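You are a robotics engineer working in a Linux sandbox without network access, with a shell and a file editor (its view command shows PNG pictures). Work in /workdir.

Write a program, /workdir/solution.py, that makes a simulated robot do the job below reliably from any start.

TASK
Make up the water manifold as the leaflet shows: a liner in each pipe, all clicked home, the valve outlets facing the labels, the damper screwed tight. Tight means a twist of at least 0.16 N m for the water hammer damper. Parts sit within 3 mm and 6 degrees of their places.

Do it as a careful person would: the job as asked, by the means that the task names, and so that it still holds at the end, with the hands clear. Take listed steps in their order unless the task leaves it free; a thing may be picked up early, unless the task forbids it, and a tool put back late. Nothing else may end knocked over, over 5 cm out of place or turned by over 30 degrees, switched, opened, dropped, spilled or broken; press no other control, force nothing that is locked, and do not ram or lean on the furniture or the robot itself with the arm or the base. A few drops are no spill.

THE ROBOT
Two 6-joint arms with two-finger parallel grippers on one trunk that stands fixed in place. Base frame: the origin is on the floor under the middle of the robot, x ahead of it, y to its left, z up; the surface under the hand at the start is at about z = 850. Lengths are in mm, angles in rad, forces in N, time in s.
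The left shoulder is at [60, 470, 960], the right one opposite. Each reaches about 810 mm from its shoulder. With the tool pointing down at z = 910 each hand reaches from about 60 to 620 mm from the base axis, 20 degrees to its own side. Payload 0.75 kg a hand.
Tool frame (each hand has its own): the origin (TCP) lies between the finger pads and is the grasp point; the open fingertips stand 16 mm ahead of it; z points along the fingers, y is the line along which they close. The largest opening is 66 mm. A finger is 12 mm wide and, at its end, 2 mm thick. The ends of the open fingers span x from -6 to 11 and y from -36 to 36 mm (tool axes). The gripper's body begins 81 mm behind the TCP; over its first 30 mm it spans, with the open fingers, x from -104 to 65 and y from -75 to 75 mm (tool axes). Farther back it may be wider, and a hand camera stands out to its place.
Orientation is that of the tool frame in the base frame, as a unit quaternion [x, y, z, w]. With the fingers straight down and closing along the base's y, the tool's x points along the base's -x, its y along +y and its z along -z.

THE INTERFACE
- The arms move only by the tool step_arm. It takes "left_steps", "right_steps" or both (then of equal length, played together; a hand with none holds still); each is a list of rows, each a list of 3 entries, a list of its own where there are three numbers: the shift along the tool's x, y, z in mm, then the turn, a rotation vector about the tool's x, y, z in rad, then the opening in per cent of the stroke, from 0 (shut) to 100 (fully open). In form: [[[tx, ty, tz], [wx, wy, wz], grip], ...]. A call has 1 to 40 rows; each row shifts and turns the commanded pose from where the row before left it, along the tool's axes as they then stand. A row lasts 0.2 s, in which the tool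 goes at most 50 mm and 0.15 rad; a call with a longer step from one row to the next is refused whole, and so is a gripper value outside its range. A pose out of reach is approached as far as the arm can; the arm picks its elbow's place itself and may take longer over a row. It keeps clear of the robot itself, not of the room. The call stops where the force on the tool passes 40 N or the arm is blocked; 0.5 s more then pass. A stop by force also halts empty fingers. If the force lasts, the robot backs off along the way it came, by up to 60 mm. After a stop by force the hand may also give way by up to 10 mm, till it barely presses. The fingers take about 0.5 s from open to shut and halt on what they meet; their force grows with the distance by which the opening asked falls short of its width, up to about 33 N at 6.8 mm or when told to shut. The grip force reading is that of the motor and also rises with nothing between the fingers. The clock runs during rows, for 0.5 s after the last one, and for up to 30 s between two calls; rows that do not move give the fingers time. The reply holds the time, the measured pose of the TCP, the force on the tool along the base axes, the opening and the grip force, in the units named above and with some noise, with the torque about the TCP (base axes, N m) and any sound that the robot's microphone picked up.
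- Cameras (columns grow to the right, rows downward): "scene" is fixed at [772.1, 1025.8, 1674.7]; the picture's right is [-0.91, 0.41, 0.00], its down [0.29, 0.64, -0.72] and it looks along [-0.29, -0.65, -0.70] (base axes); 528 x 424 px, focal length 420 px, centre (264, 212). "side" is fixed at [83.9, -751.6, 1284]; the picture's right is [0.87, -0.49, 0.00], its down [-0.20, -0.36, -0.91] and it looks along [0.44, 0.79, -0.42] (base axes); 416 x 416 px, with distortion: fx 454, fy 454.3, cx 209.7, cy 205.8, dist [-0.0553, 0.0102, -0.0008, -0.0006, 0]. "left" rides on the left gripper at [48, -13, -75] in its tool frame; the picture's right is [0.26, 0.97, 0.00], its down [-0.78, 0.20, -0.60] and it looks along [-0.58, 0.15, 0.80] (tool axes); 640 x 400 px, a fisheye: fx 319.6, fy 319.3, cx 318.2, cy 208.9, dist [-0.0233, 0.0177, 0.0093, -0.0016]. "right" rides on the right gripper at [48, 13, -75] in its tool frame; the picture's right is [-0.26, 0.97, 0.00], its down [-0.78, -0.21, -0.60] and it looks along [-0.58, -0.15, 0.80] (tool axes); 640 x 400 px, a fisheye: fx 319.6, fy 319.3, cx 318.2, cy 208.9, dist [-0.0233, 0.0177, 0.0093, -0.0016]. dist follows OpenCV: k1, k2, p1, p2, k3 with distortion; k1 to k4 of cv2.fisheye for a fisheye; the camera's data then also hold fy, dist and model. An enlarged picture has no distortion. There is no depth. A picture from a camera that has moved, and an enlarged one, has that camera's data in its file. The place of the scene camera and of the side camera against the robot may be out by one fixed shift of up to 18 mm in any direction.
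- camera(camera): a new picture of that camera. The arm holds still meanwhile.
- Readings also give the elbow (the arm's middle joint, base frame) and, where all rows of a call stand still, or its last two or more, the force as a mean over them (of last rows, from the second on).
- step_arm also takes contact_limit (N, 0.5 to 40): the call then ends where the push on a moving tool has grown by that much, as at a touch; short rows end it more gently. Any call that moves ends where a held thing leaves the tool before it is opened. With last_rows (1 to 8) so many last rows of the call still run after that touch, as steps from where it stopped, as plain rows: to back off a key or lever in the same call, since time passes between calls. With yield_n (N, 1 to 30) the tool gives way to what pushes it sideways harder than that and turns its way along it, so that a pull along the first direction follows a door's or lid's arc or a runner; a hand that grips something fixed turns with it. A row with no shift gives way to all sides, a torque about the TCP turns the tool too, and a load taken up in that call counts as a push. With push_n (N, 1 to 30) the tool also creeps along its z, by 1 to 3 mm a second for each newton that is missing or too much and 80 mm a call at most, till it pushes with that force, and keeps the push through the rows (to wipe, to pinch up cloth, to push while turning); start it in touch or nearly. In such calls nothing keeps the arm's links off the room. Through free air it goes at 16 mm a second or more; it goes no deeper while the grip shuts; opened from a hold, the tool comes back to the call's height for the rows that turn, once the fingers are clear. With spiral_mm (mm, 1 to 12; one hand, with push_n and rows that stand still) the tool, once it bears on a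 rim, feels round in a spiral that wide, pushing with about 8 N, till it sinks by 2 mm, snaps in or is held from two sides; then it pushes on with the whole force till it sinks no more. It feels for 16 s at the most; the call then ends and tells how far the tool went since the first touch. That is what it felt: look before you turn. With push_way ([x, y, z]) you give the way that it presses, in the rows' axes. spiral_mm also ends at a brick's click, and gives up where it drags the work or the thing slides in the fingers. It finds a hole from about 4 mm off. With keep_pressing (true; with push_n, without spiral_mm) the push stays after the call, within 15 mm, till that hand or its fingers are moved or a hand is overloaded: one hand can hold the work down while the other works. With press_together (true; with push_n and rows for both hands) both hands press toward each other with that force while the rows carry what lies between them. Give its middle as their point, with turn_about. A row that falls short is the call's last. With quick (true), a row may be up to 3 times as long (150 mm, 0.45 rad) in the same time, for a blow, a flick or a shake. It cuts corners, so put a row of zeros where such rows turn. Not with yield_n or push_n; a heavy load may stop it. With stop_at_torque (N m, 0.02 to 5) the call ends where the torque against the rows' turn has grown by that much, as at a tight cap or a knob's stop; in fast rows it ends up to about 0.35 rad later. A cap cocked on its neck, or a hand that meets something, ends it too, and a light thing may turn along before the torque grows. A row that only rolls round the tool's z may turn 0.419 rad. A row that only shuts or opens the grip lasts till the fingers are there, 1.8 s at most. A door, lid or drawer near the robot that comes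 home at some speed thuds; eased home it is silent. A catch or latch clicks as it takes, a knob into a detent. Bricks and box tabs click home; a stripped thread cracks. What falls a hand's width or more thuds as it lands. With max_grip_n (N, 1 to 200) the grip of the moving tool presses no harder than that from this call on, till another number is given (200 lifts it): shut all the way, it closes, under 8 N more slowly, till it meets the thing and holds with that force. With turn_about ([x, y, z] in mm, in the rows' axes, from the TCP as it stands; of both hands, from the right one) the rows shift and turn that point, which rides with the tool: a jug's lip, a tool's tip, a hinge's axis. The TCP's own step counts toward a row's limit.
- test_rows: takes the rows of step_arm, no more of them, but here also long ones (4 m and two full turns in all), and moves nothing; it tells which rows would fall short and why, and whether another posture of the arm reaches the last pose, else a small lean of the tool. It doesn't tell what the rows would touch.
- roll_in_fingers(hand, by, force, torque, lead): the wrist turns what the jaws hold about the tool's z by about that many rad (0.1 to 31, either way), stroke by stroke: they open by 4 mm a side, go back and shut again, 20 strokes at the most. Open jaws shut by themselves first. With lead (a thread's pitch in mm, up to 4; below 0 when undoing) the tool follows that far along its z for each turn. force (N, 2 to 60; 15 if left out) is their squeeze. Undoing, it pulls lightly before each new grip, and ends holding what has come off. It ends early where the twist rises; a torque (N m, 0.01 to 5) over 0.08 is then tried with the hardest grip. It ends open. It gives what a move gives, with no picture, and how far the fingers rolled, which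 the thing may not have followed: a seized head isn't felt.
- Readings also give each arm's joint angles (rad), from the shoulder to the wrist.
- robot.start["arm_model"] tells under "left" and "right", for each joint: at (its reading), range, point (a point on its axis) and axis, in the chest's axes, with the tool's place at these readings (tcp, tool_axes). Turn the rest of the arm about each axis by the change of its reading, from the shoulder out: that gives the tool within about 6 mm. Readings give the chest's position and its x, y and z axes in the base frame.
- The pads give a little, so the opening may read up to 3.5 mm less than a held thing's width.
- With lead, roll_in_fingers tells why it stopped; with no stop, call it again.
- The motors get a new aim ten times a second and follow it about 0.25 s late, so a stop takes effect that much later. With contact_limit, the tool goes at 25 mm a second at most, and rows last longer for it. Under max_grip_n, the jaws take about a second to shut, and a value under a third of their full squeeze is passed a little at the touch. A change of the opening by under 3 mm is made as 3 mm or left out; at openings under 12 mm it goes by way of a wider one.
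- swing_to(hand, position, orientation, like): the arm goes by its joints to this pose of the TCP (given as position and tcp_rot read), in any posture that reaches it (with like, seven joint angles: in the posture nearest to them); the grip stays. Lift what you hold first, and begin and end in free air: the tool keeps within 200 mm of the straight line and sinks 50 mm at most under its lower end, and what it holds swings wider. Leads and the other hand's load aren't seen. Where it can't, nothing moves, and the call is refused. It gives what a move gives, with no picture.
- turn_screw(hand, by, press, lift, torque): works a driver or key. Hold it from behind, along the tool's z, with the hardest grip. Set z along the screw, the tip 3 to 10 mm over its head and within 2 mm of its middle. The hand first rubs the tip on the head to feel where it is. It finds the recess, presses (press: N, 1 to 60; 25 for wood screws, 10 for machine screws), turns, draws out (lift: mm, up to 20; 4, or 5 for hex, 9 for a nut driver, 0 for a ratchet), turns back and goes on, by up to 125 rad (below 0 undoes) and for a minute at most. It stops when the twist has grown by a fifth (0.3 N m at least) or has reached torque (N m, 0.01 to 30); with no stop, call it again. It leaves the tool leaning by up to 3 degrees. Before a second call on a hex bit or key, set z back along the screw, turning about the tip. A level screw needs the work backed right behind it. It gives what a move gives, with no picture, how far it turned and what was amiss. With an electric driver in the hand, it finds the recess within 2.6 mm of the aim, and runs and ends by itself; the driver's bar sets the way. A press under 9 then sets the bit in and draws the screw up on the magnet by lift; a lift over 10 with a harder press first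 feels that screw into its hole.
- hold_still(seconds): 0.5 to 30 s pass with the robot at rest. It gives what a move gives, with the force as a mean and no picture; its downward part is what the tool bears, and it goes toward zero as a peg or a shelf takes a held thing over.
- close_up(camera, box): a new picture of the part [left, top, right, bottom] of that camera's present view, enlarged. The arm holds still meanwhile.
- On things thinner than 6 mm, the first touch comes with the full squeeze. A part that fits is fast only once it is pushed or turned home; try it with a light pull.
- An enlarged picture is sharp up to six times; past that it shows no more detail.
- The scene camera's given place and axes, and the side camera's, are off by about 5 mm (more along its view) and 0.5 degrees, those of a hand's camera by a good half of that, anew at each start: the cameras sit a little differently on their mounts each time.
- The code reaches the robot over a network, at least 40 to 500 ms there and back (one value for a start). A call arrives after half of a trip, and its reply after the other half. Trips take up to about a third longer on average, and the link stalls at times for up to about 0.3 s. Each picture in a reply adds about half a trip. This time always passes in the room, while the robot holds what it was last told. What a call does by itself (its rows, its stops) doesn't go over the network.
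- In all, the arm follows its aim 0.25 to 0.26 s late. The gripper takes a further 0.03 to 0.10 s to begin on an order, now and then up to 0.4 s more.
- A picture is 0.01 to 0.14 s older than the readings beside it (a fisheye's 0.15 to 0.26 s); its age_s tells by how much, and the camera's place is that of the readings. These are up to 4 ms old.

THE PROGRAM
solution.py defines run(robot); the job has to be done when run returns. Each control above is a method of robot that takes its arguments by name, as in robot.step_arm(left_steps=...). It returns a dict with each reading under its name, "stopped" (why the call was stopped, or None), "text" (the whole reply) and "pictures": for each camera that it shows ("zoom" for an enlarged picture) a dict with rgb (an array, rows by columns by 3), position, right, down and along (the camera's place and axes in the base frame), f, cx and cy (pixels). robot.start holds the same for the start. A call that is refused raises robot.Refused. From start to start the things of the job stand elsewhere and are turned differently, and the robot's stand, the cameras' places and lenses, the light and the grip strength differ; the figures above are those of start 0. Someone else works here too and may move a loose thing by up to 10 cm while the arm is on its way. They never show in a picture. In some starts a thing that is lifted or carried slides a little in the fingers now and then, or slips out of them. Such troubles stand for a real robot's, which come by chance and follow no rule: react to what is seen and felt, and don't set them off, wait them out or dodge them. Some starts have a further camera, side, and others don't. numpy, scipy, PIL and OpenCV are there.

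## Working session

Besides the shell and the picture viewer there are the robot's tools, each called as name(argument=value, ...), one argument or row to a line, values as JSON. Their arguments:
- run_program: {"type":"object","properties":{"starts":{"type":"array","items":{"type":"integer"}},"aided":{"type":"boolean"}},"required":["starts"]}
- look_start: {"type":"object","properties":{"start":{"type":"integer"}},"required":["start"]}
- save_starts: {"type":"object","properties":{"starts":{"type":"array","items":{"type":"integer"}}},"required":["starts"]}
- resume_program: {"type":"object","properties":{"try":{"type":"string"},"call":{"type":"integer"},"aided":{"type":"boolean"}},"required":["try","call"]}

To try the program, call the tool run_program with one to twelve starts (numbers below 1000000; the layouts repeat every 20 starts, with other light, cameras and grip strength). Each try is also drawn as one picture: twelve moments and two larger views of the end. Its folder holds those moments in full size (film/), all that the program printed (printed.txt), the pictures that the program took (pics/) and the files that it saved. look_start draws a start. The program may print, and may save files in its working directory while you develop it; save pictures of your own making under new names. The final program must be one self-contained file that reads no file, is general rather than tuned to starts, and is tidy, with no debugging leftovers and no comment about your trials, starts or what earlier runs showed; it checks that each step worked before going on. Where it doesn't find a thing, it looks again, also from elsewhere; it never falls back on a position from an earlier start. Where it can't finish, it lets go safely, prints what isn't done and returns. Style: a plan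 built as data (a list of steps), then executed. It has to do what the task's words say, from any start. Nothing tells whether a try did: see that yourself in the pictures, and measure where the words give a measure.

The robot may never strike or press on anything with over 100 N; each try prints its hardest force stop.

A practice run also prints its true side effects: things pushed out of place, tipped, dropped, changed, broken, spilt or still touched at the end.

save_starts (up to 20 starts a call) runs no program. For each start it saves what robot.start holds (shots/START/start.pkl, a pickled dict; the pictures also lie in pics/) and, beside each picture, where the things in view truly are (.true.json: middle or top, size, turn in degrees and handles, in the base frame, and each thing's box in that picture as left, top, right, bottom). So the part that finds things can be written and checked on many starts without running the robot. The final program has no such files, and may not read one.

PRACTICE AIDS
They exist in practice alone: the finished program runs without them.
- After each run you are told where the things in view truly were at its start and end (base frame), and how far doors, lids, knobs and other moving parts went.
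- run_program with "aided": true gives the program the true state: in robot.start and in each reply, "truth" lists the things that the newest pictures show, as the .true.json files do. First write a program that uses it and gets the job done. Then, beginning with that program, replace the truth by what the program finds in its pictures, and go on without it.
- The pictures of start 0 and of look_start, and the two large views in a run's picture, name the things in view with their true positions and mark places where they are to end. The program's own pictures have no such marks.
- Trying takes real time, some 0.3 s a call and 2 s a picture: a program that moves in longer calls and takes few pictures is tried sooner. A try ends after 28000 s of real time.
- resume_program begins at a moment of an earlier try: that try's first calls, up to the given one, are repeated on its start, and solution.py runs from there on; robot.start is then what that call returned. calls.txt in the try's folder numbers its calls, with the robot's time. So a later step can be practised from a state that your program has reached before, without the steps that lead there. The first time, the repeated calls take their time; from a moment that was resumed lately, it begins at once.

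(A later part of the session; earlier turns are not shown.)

```bash
cd /workdir; cat src/j_handling.py
```

```text
# ---------------------------------------------------------------- picking up, handing over, setting down

FINGERTIPS = vec(1.7, 0, FINGERTIP)
SPARE = 16.0        # where there is room, the jaws open this much wider than the part


@dataclass(frozen=True)
class Part:
    """Where on its axis a part may be pinched (best first) from its top, side or foot, and how it is fitted."""
    width: float
    depth: float            # how far it goes into or onto what is under it
    top: tuple
    side: tuple
    foot: tuple = ()
    aside: float = 1.2      # from the tool's axis toward the middle of the pads

    @property
    def pinch(self):
        """The spot between the pads that holds it, tool axes."""
        return vec(self.aside, 0, 8)


PARTS = {
    "damper": Part(32.0, 13.0, top=(62,), side=(36,), aside=0.0),
    "long pipe": Part(15.0, 22.0, top=(113,), side=(60, 35, 85, 110), foot=(12,)),
    "short pipe": Part(15.0, 22.0, top=(69,), side=(35, 50, 15, 70), foot=(12,)),
    "pipe stub": Part(15.0, 22.0, top=(45,), side=(16, 42, 8, 50, 24, 34), foot=(10,)),
    "liner": Part(14.0, 25.0, top=(26, 29), side=(5, 1, 17, 12), foot=(-1,)),
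    "valve": Part(25.0, 22.2, top=(33, 37), side=(11, 7)),
    "stop end": Part(25.0, 22.2, top=(20, 24), side=(6, 2, 23, 14), foot=(3, 0)),
    **{f"{colour} wheel": Part(32.5, 11.4, top=(15, 20), side=(9,), foot=(11,)) for colour in ("blue", "green", "yellow")},
}


def style_of(pitch):
    """How a part is held whose axis makes that angle with the way back along the fingers."""
    return "top" if pitch < 45 * DEG else "foot" if pitch > 135 * DEG else "side"


def pitch_in_hand(thing):
    return angle(thing.seat[:3, 2], -Z)


def detour(part, by_fitter, style, height):
    """The work that is left after a hand has taken a part like that: it is to be held from its top by the fitter."""
    if style == "top":
        return 0 if by_fitter else 4.5
    if by_fitter:
        return 6 if style == "side" and part.foot and height >= part.foot[0] + 18 else 8
    return 3 if height <= part.top[0] - 14 else 7.5


def level_frame(thing):
    """A frame at the thing's middle with the base's axes, in the thing's frame."""
    return frame(thing.pose[:3, :3].T, thing.shape.middle)


@dataclass
class Hold:
    """A way to take a resting part: the jaws close across its axis."""
    thing: Thing
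    arm: Arm
    yaw: float
    lean: float             # about the line along which the jaws close
    tilt: float             # about a lying part's axis
    height: float = 0.0
    opening: float = STROKE

    @property
    def rotation(self):
        pose = self.thing.pose
        bearing = heading(pose[:3, 2]) if not stands(pose) else heading(pose[:3, 0]) if self.thing.kind == "valve" else 0
        return turn(Z * (bearing + self.yaw * DEG)) @ turn(X * self.tilt * DEG) @ turn(Y * self.lean * DEG) @ DOWN

    def shortfall(self, floor):
        """How far the fingers have to stay back from a full pinch, so as to stay just off the floor."""
        tips = (FINGER_POINTS[:6] + Y * self.opening / 2 - PARTS[self.thing.kind].pinch) * vec(1, 1, 1, 1, -1, 1).reshape(2, 1, 3)
        rotation = self.rotation
        return max(0, (carry(self.thing.pose, Z * self.height)[2] + (tips @ rotation[2]).min() - floor - 1) / rotation[2, 2])

    def tool(self, floor, back=0.0):
        grip = frame(self.rotation, carry(self.thing.pose, Z * self.height))
        return grip @ frame(None, -PARTS[self.thing.kind].pinch - Z * (back + self.shortfall(floor)))


def possible_holds(shop, thing):
    """(cost, hold) for each way of taking the thing, whatever reach and room may allow."""
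    part, upright = PARTS[thing.kind], stands(thing.pose)
    arms = [arm for arm in shop.arms if norm(thing.middle - arm.chain.points[1]) < 720]
    yaws = range(0, 360, 15 if upright and thing.kind != "valve" else 180)
    for way in itertools.product(arms, yaws, (0, 8, -8, 16, -16, 25, -25), (0,) if upright else (0, 12, -12, 24, -24)):
        arm, yaw, lean, tilt = way
        rotation = Hold(thing, *way).rotation
        axis = thing.pose[:3, 2] @ rotation
        style = style_of(angle(axis, -Z))
        cost = 0.045 * abs(lean) + 0.06 * abs(tilt) + 0.3 * min(angle(axis, -Z), abs(angle(axis, -Z) - math.pi / 2))
        cost += 2 * thing.failures + 2.5 * thing.tried_before(rotation)
        if style == "side" and axis[0] < 0 or style == "top" and thing.kind == "valve" and yaw == 0:
            cost += 0.7     # the camera would be on the far side from the top or the outlet
        if style == "top" and axis[0] > 0.1:
            cost += 2 * axis[0] + 9 * (axis[0] > 0.3 and thing.shape.length > 50)       # it would see the part end on
        for rank, height in enumerate(getattr(part, style)):
            yield cost + 0.25 * rank + detour(part, arm is shop.fitter, style, height), Hold(thing, *way, height)


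def best_hold(shop, thing, crowding):
    """The cheapest hold of the thing: (cost, hold, joint angles for a look on the way in)."""
    best, floor = (math.inf, None, None), thing.points[:, 2].min()
    bodies = {PARTS[thing.kind].width + spare: extra for spare, extra in ((SPARE, 0), (10, 0.4), (5, 1.2))}
    bodies = [(opening, extra, np.vstack([hand_points(opening) - Z * back for back in (0, 25, 60)])) for opening, extra in bodies.items()]
    for cost, hold in sorted(possible_holds(shop, thing), key=lambda entry: entry[0]):
        if cost >= best[0]:
            break
        arm, hold.opening = hold.arm, bodies[-1][0]
        joints = arm.reach(hold.tool(floor))
        above = None if joints is None else next(
            (q for q in (arm.reach(hold.tool(floor, back)) for back in (80, 55)) if q is not None), None)
        if above is None or abs(above[5] - joints[5]) > 1:
            continue
        cost += arm.strain(joints) + 0.03 * np.abs(above - arm.joints).max()
        for opening, extra, body in bodies:
            option = replace(hold, opening=opening)
            total = cost + extra + 0.8 * max(0, option.shortfall(floor) - 3) ** 2
            if total < best[0]:
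                best = min(best, (total + crowding(arm.points_at(joints, body)), option, above), key=lambda entry: entry[0])
    return best


def end_for_end(thing):
    middle = frame(None, thing.shape.middle)
    return thing.pose @ middle @ frame(turn(X * math.pi)) @ inverse(middle)


def close_view(shop, arm, thing, border):
    view = arm.picture(carry(thing.pose, showing(thing.kind, thing.pose).skin[0][::9]), border)
    view.screens = shop.screens(but=[thing])
    return view


def resting_prior(thing, shift):
    return spread((1, 1, 8) if stands(thing.pose) else (4, 4, 7), (shift, shift, 2.5), level_frame(thing))


def inspect(shop, arm, thing, reach):
    """Measure a resting part from close by, and make sure of which end is which."""
    view, shape = close_view(shop, arm, thing, reach + 5), showing(thing.kind, thing.pose)
    guesses = [thing]
    if thing.kind in ("liner", "stop end") or "pipe" in thing.kind and not stands(thing.pose):
        guesses.append(Thing(thing.kind, end_for_end(thing)))
    fits = [fit_part(view, shape, guess.pose, resting_prior(guess, reach / 2), reach, tries=12, doubt=0.03 * (guess is not thing))
            for guess in guesses]
    fit = best_fit(fits)
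    note("inspect", view, fit, thing.kind, tw(inverse(thing.pose) @ fit.pose), [round(f.support, 2) for f in fits])
    if fit.support < 0.45:
        shop.lose(thing)
        raise Trouble(f"the {thing.kind} is not where it was seen")
    moved = angle(fit.pose[:3, 2], thing.pose[:3, 2]) > 15 * DEG or norm(fit.pose[:3, 3] - thing.pose[:3, 3]) > 9
    thing.pose = fit.pose
    return not moved


def feel_in(shop, hold, back):
    """Bring the open fingers round the part, up to so far back; note the place if they meet something else."""
    arm, thing = hold.arm, hold.thing
    if not arm.approach(hold.tool(thing.points[:, 2].min(), back)):
        note("blocked", arm.miss(hold.tool(thing.points[:, 2].min(), back))[3:], arm.read("torque"), arm.read("contact_force"), arm.pose[:3, 1])
        finger = box_points((-12, arm.opening / 2, 4), (12, arm.opening / 2 + 8, FINGERTIP), 1.5)
        shop.touched.add_points(carry(arm.pose, np.vstack([finger, finger * (1, -1, 1)])))
        arm.glide(arm.pose @ frame(None, -Z * 35))
        raise Trouble(f"a finger met something beside the {thing.kind}")


def pick(shop, kind):
    """Take a loose part of that kind, with the hand and in the way that suit best."""
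    for _ in range(4):
        rated = [(*best_hold(shop, thing, shop.crowding([thing])), thing) for thing in candidates(shop, kind)]
        cost, hold, above, thing = min(rated, key=lambda entry: entry[0])
        if hold is None or thing.failures > 4:
            shop.lose(thing)
            raise Trouble(f"no hand gets at the {kind}")
        arm = hold.arm
        note("hold", kind, thing.middle, arm.side, style_of(angle(thing.pose[:3, 2], -hold.rotation[:, 2])), hold.yaw, hold.lean, hold.tilt, hold.height, hold.opening, cost)
        thing.failures += 1
        thing.tried.append(hold.rotation)
        shop.make_room(arm)
        arm.aim_opening(hold.opening)
        shop.travel(arm, above)
        if inspect(shop, arm, thing, 12):
            feel_in(shop, hold, 24)
            if inspect(shop, arm, thing, 4):
                break
        thing.tried.pop()
    else:
        raise Trouble(f"the {kind} does not look the same twice")
    feel_in(shop, hold, 0)
    take(arm, thing)
    thing.start_afresh()
    arm.rise(50 if stands(thing.pose) else 35, 15)
    measure_seat(arm)


def take(arm, thing):
    """Shut the jaws on the thing, or open them again if they meet something else."""
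    width, opening = PARTS[thing.kind].width, arm.opening
    arm.set_opening(0)
    note("take", thing.kind, arm.opening, arm.read("grasp_force"), arm.read("contact_force"))
    if not width - 7.5 < arm.opening < width + 3:
        arm.set_opening(opening)
        raise Trouble(f"the jaws did not get the {thing.kind}")
    arm.held, arm.held_width = thing, arm.opening
    thing.holder, thing.seat = arm, inverse(arm.pose) @ thing.pose


def let_go(arm):
    thing, arm.held = arm.held, None
    thing.pose, thing.holder = arm.pose @ thing.seat, None
    arm.set_opening(arm.opening + SPARE)


def squared_up(seat, pinch):
    """The seat with the part's axis midway between the pads, and a frame there with z along that axis."""
    spot = carry(seat, Z * carry(inverse(seat), pinch)[2])
    axis = unit(seat[:3, 2] * (1, 0, 1))
    seat = frame(turn_onto(seat[:3, 2], axis), spot * (1, 0, 1)) @ frame(None, -spot) @ seat
    return seat, inverse(seat) @ frame(np.c_[cross(Y, axis), Y, axis], spot * (1, 0, 1))


def measure_seat(arm):
    """See how the held part sits in the fingers now."""
    thing, fits = arm.held, []
    if not arm.still_holds():
        raise Trouble(f"the {thing.kind} has slipped out")
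    thing.pose = arm.pose @ thing.seat
    view = arm.picture(thing.points[::9], 10)
    guesses = [thing.pose] + [end_for_end(thing)] * ("pipe" in thing.kind)
    for wide, (turned, guess), drop in itertools.product((1, 2.5), enumerate(guesses), (0, 5, 11)):
        if wide > 1 and best_fit(fits).support > 0.78:
            break
        seat, about = squared_up(inverse(arm.pose) @ shifted(guess, -Z * drop), PARTS[thing.kind].pinch)
        prior = spread((1.5, 3.5 * wide, 5 * wide), (2.5 * wide, 1.2, 3 * wide), about)
        fits.append(fit_part(view, thing.shape.aloft(), arm.pose @ seat, prior, 4, tries=3 if drop else 12,
                             doubt=0.004 * drop + 0.03 * (wide - 1) + 0.08 * turned))
    fit = best_fit(fits)
    note("seat", view, fit, thing.kind, tw(thing.seat), (inverse(arm.pose) @ fit.pose)[:3, 3] - thing.seat[:3, 3], (inverse(arm.pose) @ fit.pose)[:3, 2])
    if fit.support < 0.45:
        thing.failures += 1
        raise Trouble(f"the {thing.kind} does not sit as expected in the fingers")
    thing.pose, thing.seat, thing.quality = fit.pose, inverse(arm.pose) @ fit.pose, max(thing.quality, fit.support)


def coaxial(rotation, thing, height, back=0.0):
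    """The tool pose nearest in turn to the given one that pinches the thing from one end at that height."""
    axis = thing.pose[:3, 2]
    rotation = turn_onto(rotation[:, 2], axis * np.sign(rotation[:, 2] @ axis)) @ rotation
    return frame(rotation, carry(thing.pose, Z * height)) @ frame(None, -PARTS[thing.kind].pinch - Z * back)


def plan_meeting(shop, giver, end):
    """How one hand offers its part's top or foot to the other: (its tool's pose, the other tool's turn, height)."""
    thing, taker = giver.held, shop.other(giver)
    part, offered, toward = PARTS[thing.kind], inverse(thing.seat), np.sign(taker.chain.points[1, 1])
    giving, taking = hand_points(giver.opening + SPARE), hand_points(part.width + SPARE)
    fingers = cKDTree(carry(offered, np.vstack([giving, hand_points(giver.opening)])))
    flip = np.eye(3) if end == "top" else turn(X * math.pi)
    spins = (0, math.pi) if thing.kind == "valve" else heading(offered[:3, 1]) + np.arange(4) * math.pi / 2
    grasps = []
    for (rank, height), spin in itertools.product(enumerate(getattr(part, end)), spins):
        grasp = coaxial(turn(Z * spin) @ flip @ DOWN, Thing(thing.kind, np.eye(4)), height)
        gap = fingers.query(carry(grasp, np.vstack([taking, hand_points(part.width - 2)])))[0].min()
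        if gap > 3.5:
            grasps.append((0.4 * rank + 0.5 * max(0, 9 - gap) + 0.5 * (thing.kind == "valve" and spin == 0), grasp, height))
    airspace, options = shop.airspace().grown(24), []
    for (x, y, z), bearing, slope, roll in itertools.product(
            ((330, -70, 1010), (330, -70, 1060), (290, -30, 1110), (330, 40, 1010), (290, 40, 1060)) if grasps else (),
            (70, 90, 110, 130), (0, 30, 60), range(0, 360, 30)):
        rotation = turn(Z * toward * bearing * DEG) @ turn(Y * (90 - slope) * DEG) @ turn(Z * roll * DEG) @ flip
        pose = frame(rotation, (x, y * toward, z)) @ frame(None, -Z * thing.shape.length * (end == "foot"))
        ends = [giver.reach(pose @ offered @ frame(None, -Z * back)) for back in (0, 70)]
        if not all(q is not None and airspace.gap(giver.points_at(q, giving)) > 24 for q in ends) or norm(ends[0] - ends[1]) > 1:
            continue
        for cost, grasp, height in grasps:
            both = [taker.reach(pose @ grasp @ frame(None, -Z * back)) for back in (0, 70)]
            if all(q is not None and airspace.gap(taker.points_at(q, taking)) > 10 for q in both) and norm(both[0] - both[1]) < 1:
                cost += giver.strain(ends[0]) + taker.strain(both[0]) + z / 200 - slope / 100 + 0.3 * (y > 0)
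                options.append((cost, pose @ offered, (pose @ grasp)[:3, :3], height))
    note("meeting", end, len(grasps), len(options), *([min(options, key=lambda option: option[0])[1][:3, 2:].T] if options else []))
    return min(options, key=lambda option: option[0])[1:] if options else None


def hand_over(shop, giver, meeting):
    """The other hand takes the part from this one."""
    taker, thing = shop.other(giver), giver.held
    offer, rotation, height = meeting
    thing.failures += 1
    shop.make_room(giver)
    shop.travel(giver, giver.reach(offer))
    measure_seat(giver)
    airspace = shop.airspace()
    airspace.add_points(np.vstack([thing.points, carry(giver.pose, hand_points(giver.opening))]))
    taker.aim_opening(PARTS[thing.kind].width + SPARE)
    shop.travel(taker, taker.reach(coaxial(rotation, thing, height, 70)), airspace)
    try:
        for back, reach in ((26, 12), (0, 4)):
            view = taker.picture(thing.points[::9], reach + 3)
            fit = fit_part(view, thing.shape.aloft(), thing.pose, spread(1.5, reach / 2, level_frame(thing)), reach, tries=10)
            note("taker", view, fit, thing.kind, tw(inverse(thing.pose) @ fit.pose))
            if fit.support < 0.4 or not giver.still_holds():
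                raise Trouble(f"the {taker.side} hand does not see the {thing.kind} in the other")
            thing.pose = fit.pose
            taker.glide(coaxial(rotation, thing, height, back), 15)
            taker.settle(coaxial(rotation, thing, height, back))
        take(taker, thing)
    except Trouble:
        taker.glide(coaxial(rotation, thing, height, 70))
        shop.park(taker)
        raise
    giver.held = None
    thing.start_afresh()
    giver.set_opening(giver.opening + SPARE)
    giver.glide(giver.pose @ frame(None, -Z * 70))
    shop.park(giver)
    measure_seat(taker)


def holding(thing, axis, yaw):
    """The turn of the tool that gives the held part's axis that slope, with the fingers as far down as can be."""
    now = DOWN @ thing.seat[:3, 2]
    wanted = Z * axis if axis else unit(now * (1, 1, 0))
    return turn(Z * yaw) @ turn_onto(now, wanted) @ DOWN


def resting_tool(shop, thing, rotation, spot):
    """The tool pose with that turn in which the held part, or else a fingertip, touches the bench at the spot."""
    points = np.vstack([carry(thing.seat, thing.shape.skin[0]), FINGER_POINTS]) @ rotation.T
    middle = rotation @ carry(thing.seat, thing.shape.middle)
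    return frame(rotation, np.r_[spot - middle[:2], shop.level - points[:, 2].min()])


def free_spots(shop, arm):
    """(cost, spot) for the best few free places that this arm reaches, and the other one nearly."""
    taken = shop.relief().merged(shop.clutter)
    free = (taken.heights < shop.level + 3).astype(np.uint8)
    free[:taken.cells(vec(shop.front + 15, 0))[0]] = 0
    room, spots, best = cv2.distanceTransform(free, cv2.DIST_L2, 3) * Relief.CELL, [], []
    for spot in np.mgrid[230:480:10, -200:200:10].reshape(2, -1).T:
        own, other = (norm(spot - a.chain.points[1, :2]) for a in (arm, shop.other(arm)))
        if own < 600 and other < 650 and room[taken.cells(spot)] > 18:
            spots.append((60 / min(room[taken.cells(spot)], 70) + max(0, own - 550) / 40 + max(0, other - 550) / 60, spot))
    for cost, spot in sorted(spots, key=lambda entry: entry[0]):
        if all(norm(spot - other) > 20 for _, other in best):
            best.append((cost, spot))
    return best[:12]


def set_down(shop, arm):
    """Put the held part where it is easily taken again: upright if it is held by an end, else lying."""
    thing, tip = arm.held, PARTS[arm.held.kind].pinch
    axis = {"top": 1, "side": 0, "foot": -1}[style_of(pitch_in_hand(thing))]
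    crowding, body, options = shop.crowding(), np.vstack([hand_points(arm.opening + SPARE), *arm.load_points()]), []
    for (cost, spot), yaw in itertools.product(free_spots(shop, arm), np.arange(0, 360, 30) * DEG):
        tool = resting_tool(shop, thing, holding(thing, axis, yaw), spot)
        joints = arm.reach(tool)
        if joints is not None and arm.reach(shifted(tool, Z * 35)) is not None:
            cost += 40 * abs((tool @ thing.seat)[1, 2]) / (spot[0] - shop.front)      # it could roll toward the edge
            options.append((cost + arm.strain(joints) + crowding(arm.points_at(joints, body)), yaw, spot, tool @ thing.seat))
    if not options:
        raise Lost("there is no free place to put a part down")
    options.sort(key=lambda option: option[0])
    options = list({tuple(option[2]): option for option in options[::-1]}.values()) if axis else options[:30]
    cost, yaw, spot, _ = min(options, key=lambda option: option[0] + best_hold(shop, Thing(thing.kind, option[3]), crowding)[0])
    note("set down", thing.kind, arm.side, axis, spot, yaw / DEG, cost)
    shop.make_room(arm)
    shop.travel(arm, arm.reach(shifted(resting_tool(shop, thing, holding(thing, axis, yaw), spot), Z * 30)))
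    if thing.failures < 3:
        measure_seat(arm)
    if lower(arm, resting_tool(shop, thing, holding(thing, axis, yaw), spot), tip, 9, 3):
        shop.clutter.add_slab(circle(np.r_[spot, 0], 30), shop.level + 4)
        arm.rise(45)
        raise Trouble(f"nothing was felt under the {thing.kind}")
    let_go(arm)
    thing.pose = shifted(thing.pose, Z * (shop.level - thing.points[:, 2].min()))
    thing.start_afresh()
    arm.rise(45)


def lower(arm, goal, tip, depth, tolerance):
    """Come down on the goal and feel on past it; whether the tip (tool axes) went that much deeper unhindered."""
    level = carry(goal, tip)
    arm.glide(shifted(goal, Z * 10), 15)
    friction, waits = arm.push, 0
    for _ in range(40):
        off = carry(arm.pose, tip) - level
        note("lower", off, arm.read("contact_force"), arm.miss(goal)[:3] / DEG)
        if off[2] < -depth:
            return True
        if off[2] > 4:
            friction = max(friction, min(arm.push, 14))
        if arm.push > max(friction, 3) + 6.5:
            return False
        waiting = -0.5 < off[2] < 5 and norm(off[:2]) > tolerance * (1 + waits / 8) and waits < 12
        waits += waiting
        shift = -off * (1, 1, 0) * (0.7 if off[2] > -1 else 0.3) - Z * (0 if waiting else 2.2)
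        slant = arm.miss(goal)[:3] * 0.7 * (np.abs(arm.miss(goal)[:3]) > 0.7 * DEG)
        if arm.play([np.r_[slant, shift @ arm.pose[:3, :3] - cross(slant, tip)]])["stopped"]:
            raise Trouble(f"the {arm.side} hand was stopped")
    return False


def bring(shop, kind):
    """Get a part of that kind into the fitter's hand, held by its top."""
    for _ in range(9):
        arm = next((arm for arm in shop.arms if arm.held is not None), None)
        if arm is None:
            pick(shop, kind)
            continue
        thing, pitch = arm.held, pitch_in_hand(arm.held)
        if thing.failures < 2:
            if arm is shop.fitter and pitch < (12 if kind == "damper" else 35) * DEG:
                return thing
            if style_of(pitch) in (("side",) if arm is shop.fitter else ("side", "foot")):
                meeting = plan_meeting(shop, arm, "foot" if arm is shop.fitter else "top")
                if meeting is not None:
                    hand_over(shop, arm, meeting)
                    continue
        set_down(shop, arm)
    raise Trouble(f"the {kind} could not be taken by its top")
```

```bash
cd /workdir; cat src/k_fitting.py
```

```text
# ---------------------------------------------------------------- fitting parts

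TIGHT = 0.21        # N m beyond the joint's friction; at least 0.16 is asked
WRIST_WOUND, WRIST_SPENT = 2.7, -1.6    # the last joint's angle at the start and at the end of a screwing stroke


def over_port(manifold, port, height):
    return carry(manifold, (0, PORTS[port] * PORT_PITCH, height))


def fitter_for(shop, spot):
    """The arm that reaches that spot with its fingers straight down, the left one if both do."""
    return next((arm for arm in shop.arms
                 if arm.reach(frame(turn(Z * heading(spot - arm.chain.points[1])) @ DOWN, spot)) is not None), None)


def find_manifold_again(shop):
    shop.move_manifold(on_bench(spot_manifold(shop)[1].pose, shop.level))


def nearer_place(shop, port):
    """A pose for the manifold, close to its present one and clear of other things, in which a hand reaches the port."""
    crowding, options = shop.crowding(but=[MANIFOLD]), []
    board = box_points(MANIFOLD.board.low + Z * 6, MANIFOLD.board.high - Z * 11, 4)
    for x, y, yaw in itertools.product(range(-36, 1, 4), range(-24, 25, 4), range(-8, 9, 2)):
        pose = shop.manifold @ frame(turn(Z * yaw * DEG), (x, y, 0))
        if fitter_for(shop, over_port(pose, port, PORT_TOP + 105)) is not None and carry(pose, board)[:, 0].min() > shop.front:
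            options.append((crowding(carry(pose, board)) + math.hypot(x, y) / 12 + abs(y) / 20 + abs(yaw) / 5, pose))
    if not options:
        raise Lost(f"no hand reaches the {port} port")
    return min(options, key=lambda option: option[0])[1]


def slide_manifold(shop, pose):
    """Take the manifold by its tube between two ports and draw it to the given pose."""
    arm, crowding, options = shop.left, shop.crowding(but=[MANIFOLD]), []
    for yaw in (math.pi / 2, -math.pi / 2):
        grip = shop.manifold @ frame(turn(Z * yaw) @ DOWN, MANIFOLD.HANDHOLD)
        joints = arm.reach(shifted(grip, Z * 60))
        if joints is not None:
            options.append((crowding(carry(grip, hand_points(STROKE))) + arm.strain(joints), grip, joints))
    if not options:
        raise Lost("the manifold is out of reach")
    _, grip, joints = min(options, key=lambda option: option[0])
    shop.make_room(arm)
    arm.aim_opening(50)
    shop.travel(arm, joints)
    if arm.approach(grip):
        arm.set_opening(0)
        start, goal, sent = arm.pose, pose @ inverse(shop.manifold) @ arm.pose, np.zeros(6)
        for _ in range(9):
            row = arm.miss(goal) * (0, 0, 1, 1, 1, 0)
            row /= max(1, norm(row[3:]) / 8)
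            note("draw", arm.miss(goal)[3:], arm.miss(goal)[:3] / DEG, arm.read("contact_force"), arm.opening)
            if norm(row[3:]) < 2.5 or arm.play([row])["stopped"]:
                break
            sent += row
        arm.play([(to_twist(inverse(start) @ arm.pose) - sent) * (0, 0, 1, 1, 1, 0)])
        arm.set_opening(50)
    arm.rise(60)
    find_manifold_again(shop)
    note("drawn", tw(inverse(pose) @ shop.manifold))


def choose_fitter(shop, port):
    """Settle which hand works on that port, after drawing the manifold nearer if neither reaches it."""
    for _ in range(4):
        fitter = fitter_for(shop, over_port(shop.manifold, port, PORT_TOP + 85))
        if fitter is not None:
            shop.fitter = fitter
            return
        if any(arm.held for arm in shop.arms):
            set_down(shop, next(arm for arm in shop.arms if arm.held))
        slide_manifold(shop, nearer_place(shop, port))
    raise Lost(f"no hand reaches the {port} port")


def mouth_height(stack):
    return stack[-1].place[2, 3] + stack[-1].shape.length if stack else PORT_TOP


def target_of(shop, port):
    """The shape and pose of what the next part on that port goes into or onto."""
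    stack = shop.stacks[port]
    if not stack:
        return MANIFOLD.boss if port == "damper" else MANIFOLD.collet, shop.manifold @ frame(None, Y * PORTS[port] * PORT_PITCH)
    if stack[-1].kind == "liner":
        return LINED[stack[0].kind].above(stack[0].shape.length - 12), stack[0].pose
    return stack[-1].shape.aloft().above(stack[-1].shape.length - (30 if stack[-1].kind == "valve" else 12)), stack[-1].pose


def upright_tool(shop, thing, yaw, foot):
    """The tool pose that holds the part upright with its foot there; a valve's outlet faces the labels."""
    if thing.kind == "valve":
        yaw = heading(-shop.manifold[:3, 0]) - heading(holding(thing, 1, 0) @ thing.seat[:3, 0])
    rotation = holding(thing, 1, yaw)
    return frame(rotation, foot - rotation @ thing.seat[:3, 3])


def lookouts(arm, thing, tool, mouth):
    """(cost, shift in tool axes) for places a little above the tool's, from which the camera sees the mouth past the part."""
    ring, found = circle(mouth, 12 if "pipe" in thing.kind or thing.kind == "damper" else 8, 16), {}
    across = unit(tool[:3, 1] * (1, 1, 0))
    for rise, x, y in itertools.product((25, 13), range(-48, 49, 6), range(-30, 31, 6)):
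        shift = Z * rise + cross(across, Z) * x + across * y
        view = arm.lens_view(shifted(tool, shift))
        view.screens = [(thing.shape, shifted(tool, shift) @ thing.seat)]
        seen = view.sees(np.vstack([ring, 1.4 * (ring - mouth) + mouth])).mean()
        option = (6 * (1 - seen) + math.hypot(x, y) / 25 + (rise < 20), shift @ tool[:3, :3])
        found[rise, np.sign(y)] = min(option, found.get((rise, np.sign(y)), option), key=lambda option: option[0])
    return list(found.values())


def best_yaw(shop, port, thing, mouth):
    """How to turn the hand for fitting, and joint angles from which the camera sees the target."""
    arm, depth, options = shop.fitter, PARTS[thing.kind].depth, []
    crowding, body = shop.crowding(but=shop.stacks[port]), np.vstack([hand_points(arm.opening + SPARE), *arm.load_points()])
    places = lookouts(arm, thing, upright_tool(shop, thing, 0, mouth), mouth)
    for yaw in np.arange(0, 360, 360 if thing.kind == "valve" else 15) * DEG:
        tool = upright_tool(shop, thing, yaw, mouth)
        home, above = (arm.reach(shifted(tool, Z * height)) for height in (-depth, 10))
        if home is None or above is None:
            continue
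        cost = crowding(arm.points_at(home, hand_points(arm.opening + SPARE))) + arm.strain(home) + 0.6 * thing.tried_before(tool[:3, :3])
        cost += -0.3 * arm.handed * home[5] if thing.kind == "damper" else 0.1 * abs(wrap(yaw))
        for extra, shift in places:
            joints = arm.reach(tool @ frame(None, shift))
            if joints is not None and np.abs(joints - home).max() < 1:
                options.append((cost + extra + crowding(arm.points_at(joints, body)), yaw, joints))
    if not options:
        thing.failures = 2
        raise Trouble(f"the {thing.kind} cannot be brought to its place as it is held")
    note("yaw", min(options, key=lambda option: option[0])[1] / DEG, min(option[0] for option in options), *min(places, key=lambda p: p[0]))
    return min(options, key=lambda option: option[0])[1:]


def start_in(shop, port, thing):
    """Bring the held part's foot into or onto its place; the tool pose with the foot at the mouth."""
    arm, stack = shop.fitter, shop.stacks[port]
    mouth = over_port(shop.manifold, port, mouth_height(stack))
    yaw, joints = best_yaw(shop, port, thing, mouth)
    shop.make_room(arm)
    shop.travel(arm, joints)
    measure_seat(arm)
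    shape, pose = target_of(shop, port)
    view = arm.picture(circle(mouth, 14 if thing.kind == "liner" else 20), 4)
    view.screens = [(thing.shape, thing.pose), *shop.stack_screens(but=stack)]
    at_mouth = frame(None, carry(inverse(pose), mouth))
    fit = fit_part(view, shape, pose, spread((0.4, 0.4, 3), (3, 3, 0.8), at_mouth), 6, tries=6)
    note("target", view, fit, shape, tw(inverse(pose @ at_mouth) @ fit.pose @ at_mouth))
    goal = upright_tool(shop, thing, yaw, (fit.pose @ at_mouth)[:3, 3])
    thing.tried.append(goal[:3, :3])
    if fit.support < 0.4 or fit.count < 20:
        thing.failures += len(thing.tried) > 2
        find_manifold_again(shop)
        raise Trouble(f"the place for the {thing.kind} was not where it had been")
    if not lower(arm, goal, thing.seat[:3, 3], 3.8, 0.6):
        thing.failures += len(thing.tried) > 1
        arm.rise(20, 10)
        raise Trouble(f"the {thing.kind} met the rim")
    thing.place = frame(turn(Z * math.pi), over_port(np.eye(4), port, mouth_height(stack) - PARTS[thing.kind].depth))
    thing.start_afresh()
    stack.append(thing)
    return goal


def leave_in_place(shop, arm):
    thing = arm.held
    arm.relax(thing.seat[:3, 3])
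    let_go(arm)
    thing.pose = shop.manifold @ thing.place
    arm.rise(45)


def centring(arm, goal, tip):
    """The row that takes the tip (tool axes) back toward the upright line through its goal, and how far off it is."""
    off = carry(arm.pose, tip) - carry(goal, tip)
    return 0.7 * arm.miss(shifted(goal, Z * off[2])), norm(off[:2])


def press(arm, goal, tip, most, snaps):
    """Push the tip (tool axes) straight down, harder by steps, till a further snap is heard; then ease off."""
    waits = 0
    for _ in range(26):
        if arm.snaps > snaps or arm.push > most - 2:
            break
        row, aside = centring(arm, goal, tip)
        waits = (waits + 1) * (aside > 1.2 and waits < 2)
        reply = arm.play([row + arm.give(carry(arm.pose, tip), -Z * min(5, most - arm.push) * (not waits))])
        note("press", carry(arm.pose, tip) - carry(goal, tip), arm.read("contact_force"), arm.snaps - snaps, arm.miss(goal)[:3] / DEG)
        if reply["stopped"]:
            break
    for _ in range(8):
        row, aside = centring(arm, goal, tip)
        if arm.push < 4 and aside < 0.8:
            break
        arm.play([row + arm.give(carry(arm.pose, tip), Z * min(arm.push, 10) * (arm.push >= 4))])
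        note("ease", carry(arm.pose, tip) - carry(goal, tip), arm.read("contact_force"), arm.snaps - snaps, arm.miss(goal)[:3] / DEG)


def sink(arm, goal, depth):
    arm.play(arm.rows_through(arm.line_to(shifted(goal, -Z * depth)), 8) + [STILL])


def press_on(shop, port, thing):
    """Fit a push-fit part and press it till it snaps."""
    arm, snaps = shop.fitter, shop.fitter.snaps
    goal = start_in(shop, port, thing)
    sink(arm, goal, PARTS[thing.kind].depth - 4)
    press(arm, goal, thing.seat[:3, 3], 34, snaps)
    leave_in_place(shop, arm)
    thing.fast = arm.snaps > snaps


def drop_in(shop, port, thing):
    """Put a liner into its pipe as far as the fingers can follow; it slides home by itself."""
    arm = shop.fitter
    goal = start_in(shop, port, thing)
    sink(arm, goal, max((goal[:3, :3] @ (FINGERTIPS - thing.seat[:3, 3]))[2] - 4, 6))
    leave_in_place(shop, arm)
    thing.fast = True


def push_home(shop, thing):
    """Press a part that is not yet home down with the fingertips."""
    arm, snaps = shop.fitter, shop.fitter.snaps
    height, opening = (VALVE_SHOULDER, 10) if thing.kind == "valve" else (thing.shape.length, 0)
    crowding, body, options = shop.crowding(but=[thing]), hand_points(opening), []
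    for yaw in np.arange(0, 360, 30) * DEG:
        goal = frame(turn(Z * yaw) @ DOWN, carry(thing.pose, Z * height)) @ frame(None, -FINGERTIPS)
        joints = arm.reach(shifted(goal, Z * 25))
        if joints is not None:
            options.append((crowding(carry(shifted(goal, Z * 8), body)) + arm.strain(joints), goal, joints))
    if not options:
        raise Trouble(f"the top of the {thing.kind} is out of reach")
    _, goal, joints = min(options, key=lambda option: option[0])
    shop.make_room(arm)
    arm.aim_opening(opening)
    shop.travel(arm, joints)
    lower(arm, goal, FINGERTIPS, 1, 0.8)
    press(arm, goal, FINGERTIPS, 38, snaps)
    arm.rise(35)
    thing.fast |= arm.snaps > snaps


def roll(arm, axis, by, **options):
    """Turn the tool clockwise about the z axis of the given frame (tool axes)."""
    return arm.play([adjoint(axis) @ np.r_[-Z * by, 0, 0, 0], STILL], **options)


def screw_stroke(arm, axis, twists):
    """Turn the held damper as far as the wrist goes, with a light push; whether it became tight."""
    arm.play([arm.give(carry(arm.pose, arm.held.seat[:3, 3]), -Z * max(0, 9 - arm.push))])
    for _ in range(6):
        if arm.wound < WRIST_SPENT:
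            break
        stopped = roll(arm, axis, 0.9, stop_at_torque=0.15)["stopped"]
        note("roll", arm.joints[5], arm.pose[:3, 3], arm.read("contact_force"), arm.read("torque"), bool(stopped))
        if not stopped:
            twists.append(arm.read("torque")[2])
        elif tighten(arm, axis, np.median(twists) if twists else 0.08):
            return True
    return False


def tighten(arm, axis, friction):
    """Turn on in small steps; whether the twist rose to TIGHT and stayed there."""
    firm = 0
    for _ in range(10):
        roll(arm, axis, 0.045)
        firm += arm.read("torque")[2] > friction + TIGHT
        note("tighten", arm.joints[5], arm.read("torque")[2], friction)
        if firm == 3:
            return True
    return False


def screw_in(shop, port, thing):
    """Start the damper in its port, then screw it home."""
    start_in(shop, port, thing)
    screw_stroke(shop.fitter, thing.seat, [])
    leave_in_place(shop, shop.fitter)
    thing.pose = shifted(thing.pose, Z * 8)
    screw_home(shop, thing)


def screw_home(shop, thing):
    """Screw the damper tight stroke by stroke, each with a new look and a new grip on its axis."""
    arm, twists, height = shop.fitter, [], 52
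    joints = arm.reach(coaxial(DOWN, thing, height))
    if joints is None:
        raise Trouble("the damper is out of reach")
    shop.make_room(arm)
    arm.aim_opening(STROKE)
    shop.travel(arm, np.r_[joints[:5], arm.handed * WRIST_WOUND])
    for _ in range(9):
        view = close_view(shop, arm, thing, 8)
        fit = fit_part(view, thing.shape.aloft().above(13), thing.pose, spread((0.4, 0.4, 15), (3, 3, 2.5)), 6, tries=9)
        note("regrip", view, fit, thing.kind, fit.pose[:3, 3] - thing.pose[:3, 3], fit.pose[:3, 3] - carry(shop.manifold, thing.place[:3, 3]))
        if fit.support < 0.45:
            break
        thing.pose = frame(None, fit.pose[:3, 3])
        arm.settle(coaxial(arm.pose[:3, :3], thing, height), 0.7)
        take(arm, thing)
        thing.fast = screw_stroke(arm, frame(DOWN), twists)
        arm.relax(np.zeros(3))
        arm.held, thing.holder = None, None
        arm.set_opening(STROKE)
        if thing.fast:
            break
        roll(arm, frame(DOWN), arm.wound - WRIST_WOUND)
    arm.rise(60)


# ---------------------------------------------------------------- checking

def look_at_port(shop, port, top):
    """Look at a port from the labels' side; the manifold's pose as this camera sees it."""
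    arm, along = shop.left, PORTS[port] * PORT_PITCH
    wanted = shop.manifold[:3, :3] @ unit(vec(0.55, -0.2, -0.8))
    arm.aim_opening(STROKE)
    shop.face(arm, carry(shop.manifold, (-10, along, 0.7 * top)), 150 + 0.6 * top, lambda sight: 2 * angle(sight, wanted), (0, -20, 20))
    middle = float(np.clip(along, -60, 60))
    view = arm.picture(carry(shop.manifold, [(x, middle + y, z) for x, z in ((-55, 18), (12, 75)) for y in (-90, 90)]), 8)
    view.screens = shop.stack_screens()
    base = fit_edges([view], MANIFOLD, shop.manifold, spread((0.5, 0.5, 2), (4, 4, 2)), 8, 2)
    note("base", view, base, tw(inverse(shop.manifold) @ base.pose))
    if base.support < 0.5:
        find_manifold_again(shop)
        raise Trouble("the manifold has moved")
    shop.move_manifold(on_bench(base.pose, shop.level))
    return base.pose


def measure_fitted(shop, port):
    """The twist by which the top part on that port is off its place, or None if it is not there."""
    stack = shop.stacks[port]
    thing = stack[-1]
    base = look_at_port(shop, port, mouth_height(stack))
    place = base @ thing.place
    hidden = PARTS[thing.kind].depth if thing is stack[0] or thing.kind == "liner" else -1
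    view = shop.left.picture(carry(place, thing.shape.above(hidden - 6).skin[0][::9]), 14)
    view.screens = shop.stack_screens(but=stack)
    fits = [fit_part(view, thing.shape.aloft().above(hidden - proud), shifted(place, Z * proud),
                     spread((1.2, 1.2, 6), (0.5, 0.5, 3)), doubt=0.004 * proud) for proud in (0, 4, 8, 12)]
    fit = max(fits, key=lambda fit: fit.support - fit.doubt)
    note("fitted", view, fit, thing.shape.above(hidden), thing.kind, tw(inverse(place) @ fit.pose), [round(f.support, 2) for f in fits], thing.fast)
    if thing.kind == "liner":
        lined, bare = (fit_part(view, shape.aloft().above(stack[0].shape.length - 6), base @ stack[0].place, spread(0.3, 0.8), 2, tries=6)
                       for shape in (LINED[stack[0].kind], stack[0].shape))
        note("lined", view, lined, LINED[stack[0].kind].above(stack[0].shape.length - 6), bare)
        if lined.support > max(bare.support, 0.6):
            return np.zeros(6)
        if bare.support > fit.support:
            return None
    return to_twist(inverse(place) @ fit.pose) if fit.support > 0.45 else None


def check(shop, step):
    """Make sure that the step's part sits in its place and is fast there; help it home if it is not."""
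    thing = shop.stacks[step.port][-1]
    off = measure_fitted(shop, step.port)
    if off is None:
        shop.lose(thing)
        raise Trouble(f"the {thing.kind} is not in its place")
    if off[5] < 3 and (thing.fast or thing.failures >= 2):
        if thing.kind == "valve" and abs(off[2]) > 6 * DEG:
            print(f"{step}: its outlet looks turned by {abs(off[2]) / DEG:.0f} degrees")
        return
    thing.failures += 1
    thing.pose = shifted(thing.pose, Z * off[5])
    step.remedy(shop, thing)
    raise Trouble(f"the {thing.kind} was not yet home")
```

```bash
cd /workdir; cat dev/lib.py dev/n.sh dev/m.sh dev/ed.py dev/build.py; cat dev/show.py; ls dev
```

```text
"""loads the sources as one module; note() is the development log"""
import glob as _g, pickle as _p, os as _o, time as _t
for _f in sorted(_g.glob('/workdir/src/*.py')):
    exec(compile(open(_f).read(),_f,'exec'),globals())
np.set_printoptions(linewidth=200,suppress=True,precision=2)
_N=[0]
def pack(v):
    d={k:x for k,x in v.__dict__.items() if k not in('blurred','arm','rgb','screens')}
    d['jpg']=cv2.imencode('.jpg',v.rgb[:,:,::-1],[cv2.IMWRITE_JPEG_QUALITY,96])[1];d['side']=v.arm.side if hasattr(v,'arm') else None;d['wood']=getattr(getattr(v,'arm',None),'wood',None)
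    return d
class _A: pass
def unpack(d):
    v=View.__new__(View);v.__dict__.update(d);v.rgb=np.ascontiguousarray(cv2.imdecode(d['jpg'],1)[:,:,::-1]);v.blurred={};v.screens=[];v.arm=_A();v.arm.side=d['side'];v.arm.wood=d['wood'];return v
def note(tag,*items):
    _N[0]+=1;out=[];txt=[]
    for i in items:
        if isinstance(i,View): out.append(pack(i));txt.append('view')
        elif isinstance(i,Shape): out.append(i);txt.append('')
        elif isinstance(i,Fit): out.append(i.__dict__);txt.append(f'fit {i.support:.2f}/{i.count:.0f}')
        else: out.append(i);txt.append(str(i) if not isinstance(i,float) else f'{i:.2f}')
    with open('notes.pkl','ab') as f: _p.dump((_N[0],tag,out),f)
    with open('notes.txt','a') as f: print(_N[0],tag,*[t[:300].replace('\n',' ') for t in txt],file=f)
def notes(d,*tags):
    out=[]
    with open(d+'/notes.pkl','rb') as f:
        while True:
            try: n,tag,items=_p.load(f)
            except EOFError: return out
            if not tags or tag in tags:
                out.append((n,tag,[unpack(i) if isinstance(i,dict) and 'jpg' in i else Fit(**i) if isinstance(i,dict) and 'support' in i else i for i in items]))
def tw(M): return to_twist(M)*[57.3,57.3,57.3,1,1,1]
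def overlay(v,shape,pose,im=None,col=(255,0,255)):
    im=np.ascontiguousarray(v.rgb[:,:,::-1]).copy() if im is None else im
    for u in Outline(v,shape,pose).pixels:
        cv2.circle(im,(int(round(u[0]*16)),int(round(u[1]*16))),14,col,-1,cv2.LINE_AA,4)
    return im

_call=Arm.call
CALLS=[0]
def _counted(self,control,**a):
    r=_call(self,control,**a);CALLS[0]+=1
    if control not in('camera','close_up','test_rows'):
        t=r['text'];extra=[l for l in t.split('\n') if not l.startswith(('left_','right_','chest','clock','left joints','right joints','stops so far'))]
        with open('moves.txt','a') as f: print(CALLS[0],self.side,control,{k:v for k,v in a.items() if not k.endswith('steps')},len(a.get(self.side+'_steps',[])),'t',r.get('clock'),self.pose[:3,3],'F',r.get(self.side+'_contact_force'),'op',r.get(self.side+'_opening'),r.get(self.side+'_grasp_force'),'STOP '+str(r['stopped']) if r['stopped'] else '',' | '.join(extra)[:400],file=f)
    return r
Arm.call=_counted
def checkpoint(w,name):
    rb=w.left.robot
    for a in w.arms: a.robot=None
    _p.dump((CALLS[0],w),open(f'cp_{name}.pkl','wb'))
    for a in w.arms: a.robot=rb
    return f'cp {name} call {CALLS[0]}'
def restore(robot,path):
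    CALLS[0],w=_p.load(open(path,'rb'))
    for a in w.arms: a.robot=robot
    if robot is not None: w.left.readings.update({k:v for k,v in robot.start.items() if k not in('pictures',)})
    return w
def resume(robot,d,n,upto=99):
    shop=restore(robot,f'/workdir/runs/{d}/cp_{n}.pkl')
    try:
        P=PLAN+LAST_CHECK
        for i in range(n,min(upto,len(P))):
            note("STEP",str(P[i]),shop.left.readings["clock"],checkpoint(shop,i));carry_out(shop,P[i])
    except (Trouble,Lost) as t: print('stopped',t)
    stand_down(shop)
#!/bin/bash
# n.sh RUN from to : notes without the bulk
awk -v a=${2:-0} -v b=${3:-99999} '$1>=a && $1<=b' /workdir/runs/$1/notes.txt | grep -v " tile \| sight \| lower \| roll \| press \| ease \| tighten " | sed 's/np.float64//g; s/  */ /g' | cut -c1-${4:-190}
#!/bin/bash
awk -v a=${2:-0} -v b=${3:-99999} '$1>=a && $1<=b' /workdir/runs/$1/moves.txt | sed 's/step_arm {} //; s/  */ /g' | cut -c1-${4:-220}
def sub(path,*pairs):
    p='/workdir/src/'+path;s=open(p).read()
    for a,b in zip(pairs[::2],pairs[1::2]):
        assert s.count(a)==1,(path,s.count(a),a[:80])
        s=s.replace(a,b)
    open(p,'w').write(s)
def between(path,a,b,new):
    p='/workdir/src/'+path;s=open(p).read()
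    i=s.index(a);j=s.index(b,i+1) if b else len(s)
    open(p,'w').write(s[:i]+new+s[j:])
"""concatenate the sources into one file without the development log"""
import glob,re,sys
text=''.join(open(f).read() for f in sorted(glob.glob('/workdir/src/*.py')))
lines=[l for l in text.split('\n') if not re.match(r'\s*note\(',l)]
text='\n'.join(lines)
assert 'note(' not in text and 'checkpoint' not in text
compile(text,'solution.py','exec')
open(sys.argv[1] if len(sys.argv)>1 else '/workdir/solution.py','w').write(text)
print(len(lines),'lines')
"""show.py RUN n n n ... : montage of noted views with their fits"""
import sys;sys.path.insert(0,'/workdir/dev')
from lib import *
from mont import mont
d=sys.argv[1];sel=sys.argv[4:];outs=[]
for n,tag,it in notes(d):
    if (str(n) in sel or tag in sel) and it and isinstance(it[0],View):
        v=it[0];im=v.rgb[:,:,::-1].copy()
        if len(it)>1 and isinstance(it[1],Fit) and it[1].pose is not None:
            k=it[2] if len(it)>2 and isinstance(it[2],str) else None
            sh=it[2] if len(it)>2 and isinstance(it[2],Shape) else SHAPES.get(k) or globals().get('OTHER',{}).get(k) or (MANIFOLD.collet if tag=='port' else MANIFOLD)
            im=overlay(v,sh,it[1].pose,im)
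        cv2.putText(im,f'{n} {tag}'+(f' {it[1].support:.2f}' if len(it)>1 and isinstance(it[1],Fit) else ''),(5,25),0,.9,(0,255,255),2);outs.append(im)
mont(outs,'/workdir/v/m.png',int(sys.argv[2]),float(sys.argv[3]))
__pycache__
an1.py
an2.py
build.py
cal0.npy
cal1.py
cal9.npy
col.py
col2.py
det.py
det2.py
dprof.py
ed.py
exp.py
fing.py
geo1.py
geo2.py
geo3.py
geo4.py
geo5.py
geo6.py
kin.py
lay.py
lay2.py
leaf.py
lib.py
m.sh
mont.py
n.sh
ortho.py
prof.py
rack.py
reach.py
relief.py
relief2.py
sfm.py
show.py
sol_dev.py
st.py
t1.py
t_crisp.py
t_damp.py
t_front.py
t_ik.py
t_meet.py
t_mem.py
t_rack.py
t_seat.py
top.py
x.py
```

```bash
cd /workdir; ls runs/029_start3 | head -30; cat runs/029_start3/printed.txt | head -40; dev/n.sh 029_start3 0 2000 200 | grep -n -E "STEP|TROUBLE|set down|things" | cut -c1-400
```

```text
calls.txt
cp_0.pkl
cp_1.pkl
cp_10.pkl
cp_11.pkl
cp_12.pkl
cp_13.pkl
cp_14.pkl
cp_2.pkl
cp_3.pkl
cp_4.pkl
cp_5.pkl
cp_6.pkl
cp_7.pkl
cp_8.pkl
cp_9.pkl
film
film.png
moves.txt
notes.pkl
notes.txt
pics
printed.txt
solution.py
valve on the washer port: the right hand was stopped on its way
yellow wheel on the dishes port: the yellow wheel is not where it was seen
stopped: no yellow wheel was found
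not done: yellow wheel on the dishes port; green wheel on the washer port
7:52 things liner 0.93 [350. 309. 863.] 0; liner 0.91 [335. 214. 863.] 0; liner 0.90 [507. 337. 863.] 0; liner 0.86 [532. 455. 863.] 1; stop end 0.86 [ 426. -127. 862.] 89; valve 0.83 [ 460. -207. 862.]
8:53 STEP damper on the damper port 170.50 cp 0 call 104
35:118 STEP long pipe on the washer port 351.20 cp 1 call 237
46:150 STEP short pipe on the sink port 405.30 cp 2 call 288
57:182 STEP short pipe on the dishes port 457.90 cp 3 call 337
68:219 STEP pipe stub on the spare port 519.00 cp 4 call 395
91:266 STEP liner on the sink port 634.50 cp 5 call 482
103:288 STEP liner on the washer port 674.90 cp 6 call 517
115:309 STEP liner on the dishes port 712.60 cp 7 call 545
127:335 STEP liner on the spare port 753.80 cp 8 call 579
139:349 STEP stop end on the spare port 787.20 cp 9 call 605
156:389 STEP valve on the sink port 878.40 cp 10 call 679
173:424 STEP valve on the dishes port 963.40 cp 11 call 751
190:461 STEP valve on the washer port 1040.30 cp 12 call 819
197:468 TROUBLE valve on the washer port the right hand was stopped on its way
215:511 STEP blue wheel on the sink port 1163.00 cp 13 call 921
226:539 STEP yellow wheel on the dishes port 1203.10 cp 14 call 957
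229:542 TROUBLE yellow wheel on the dishes port the yellow wheel is not where it was seen
```

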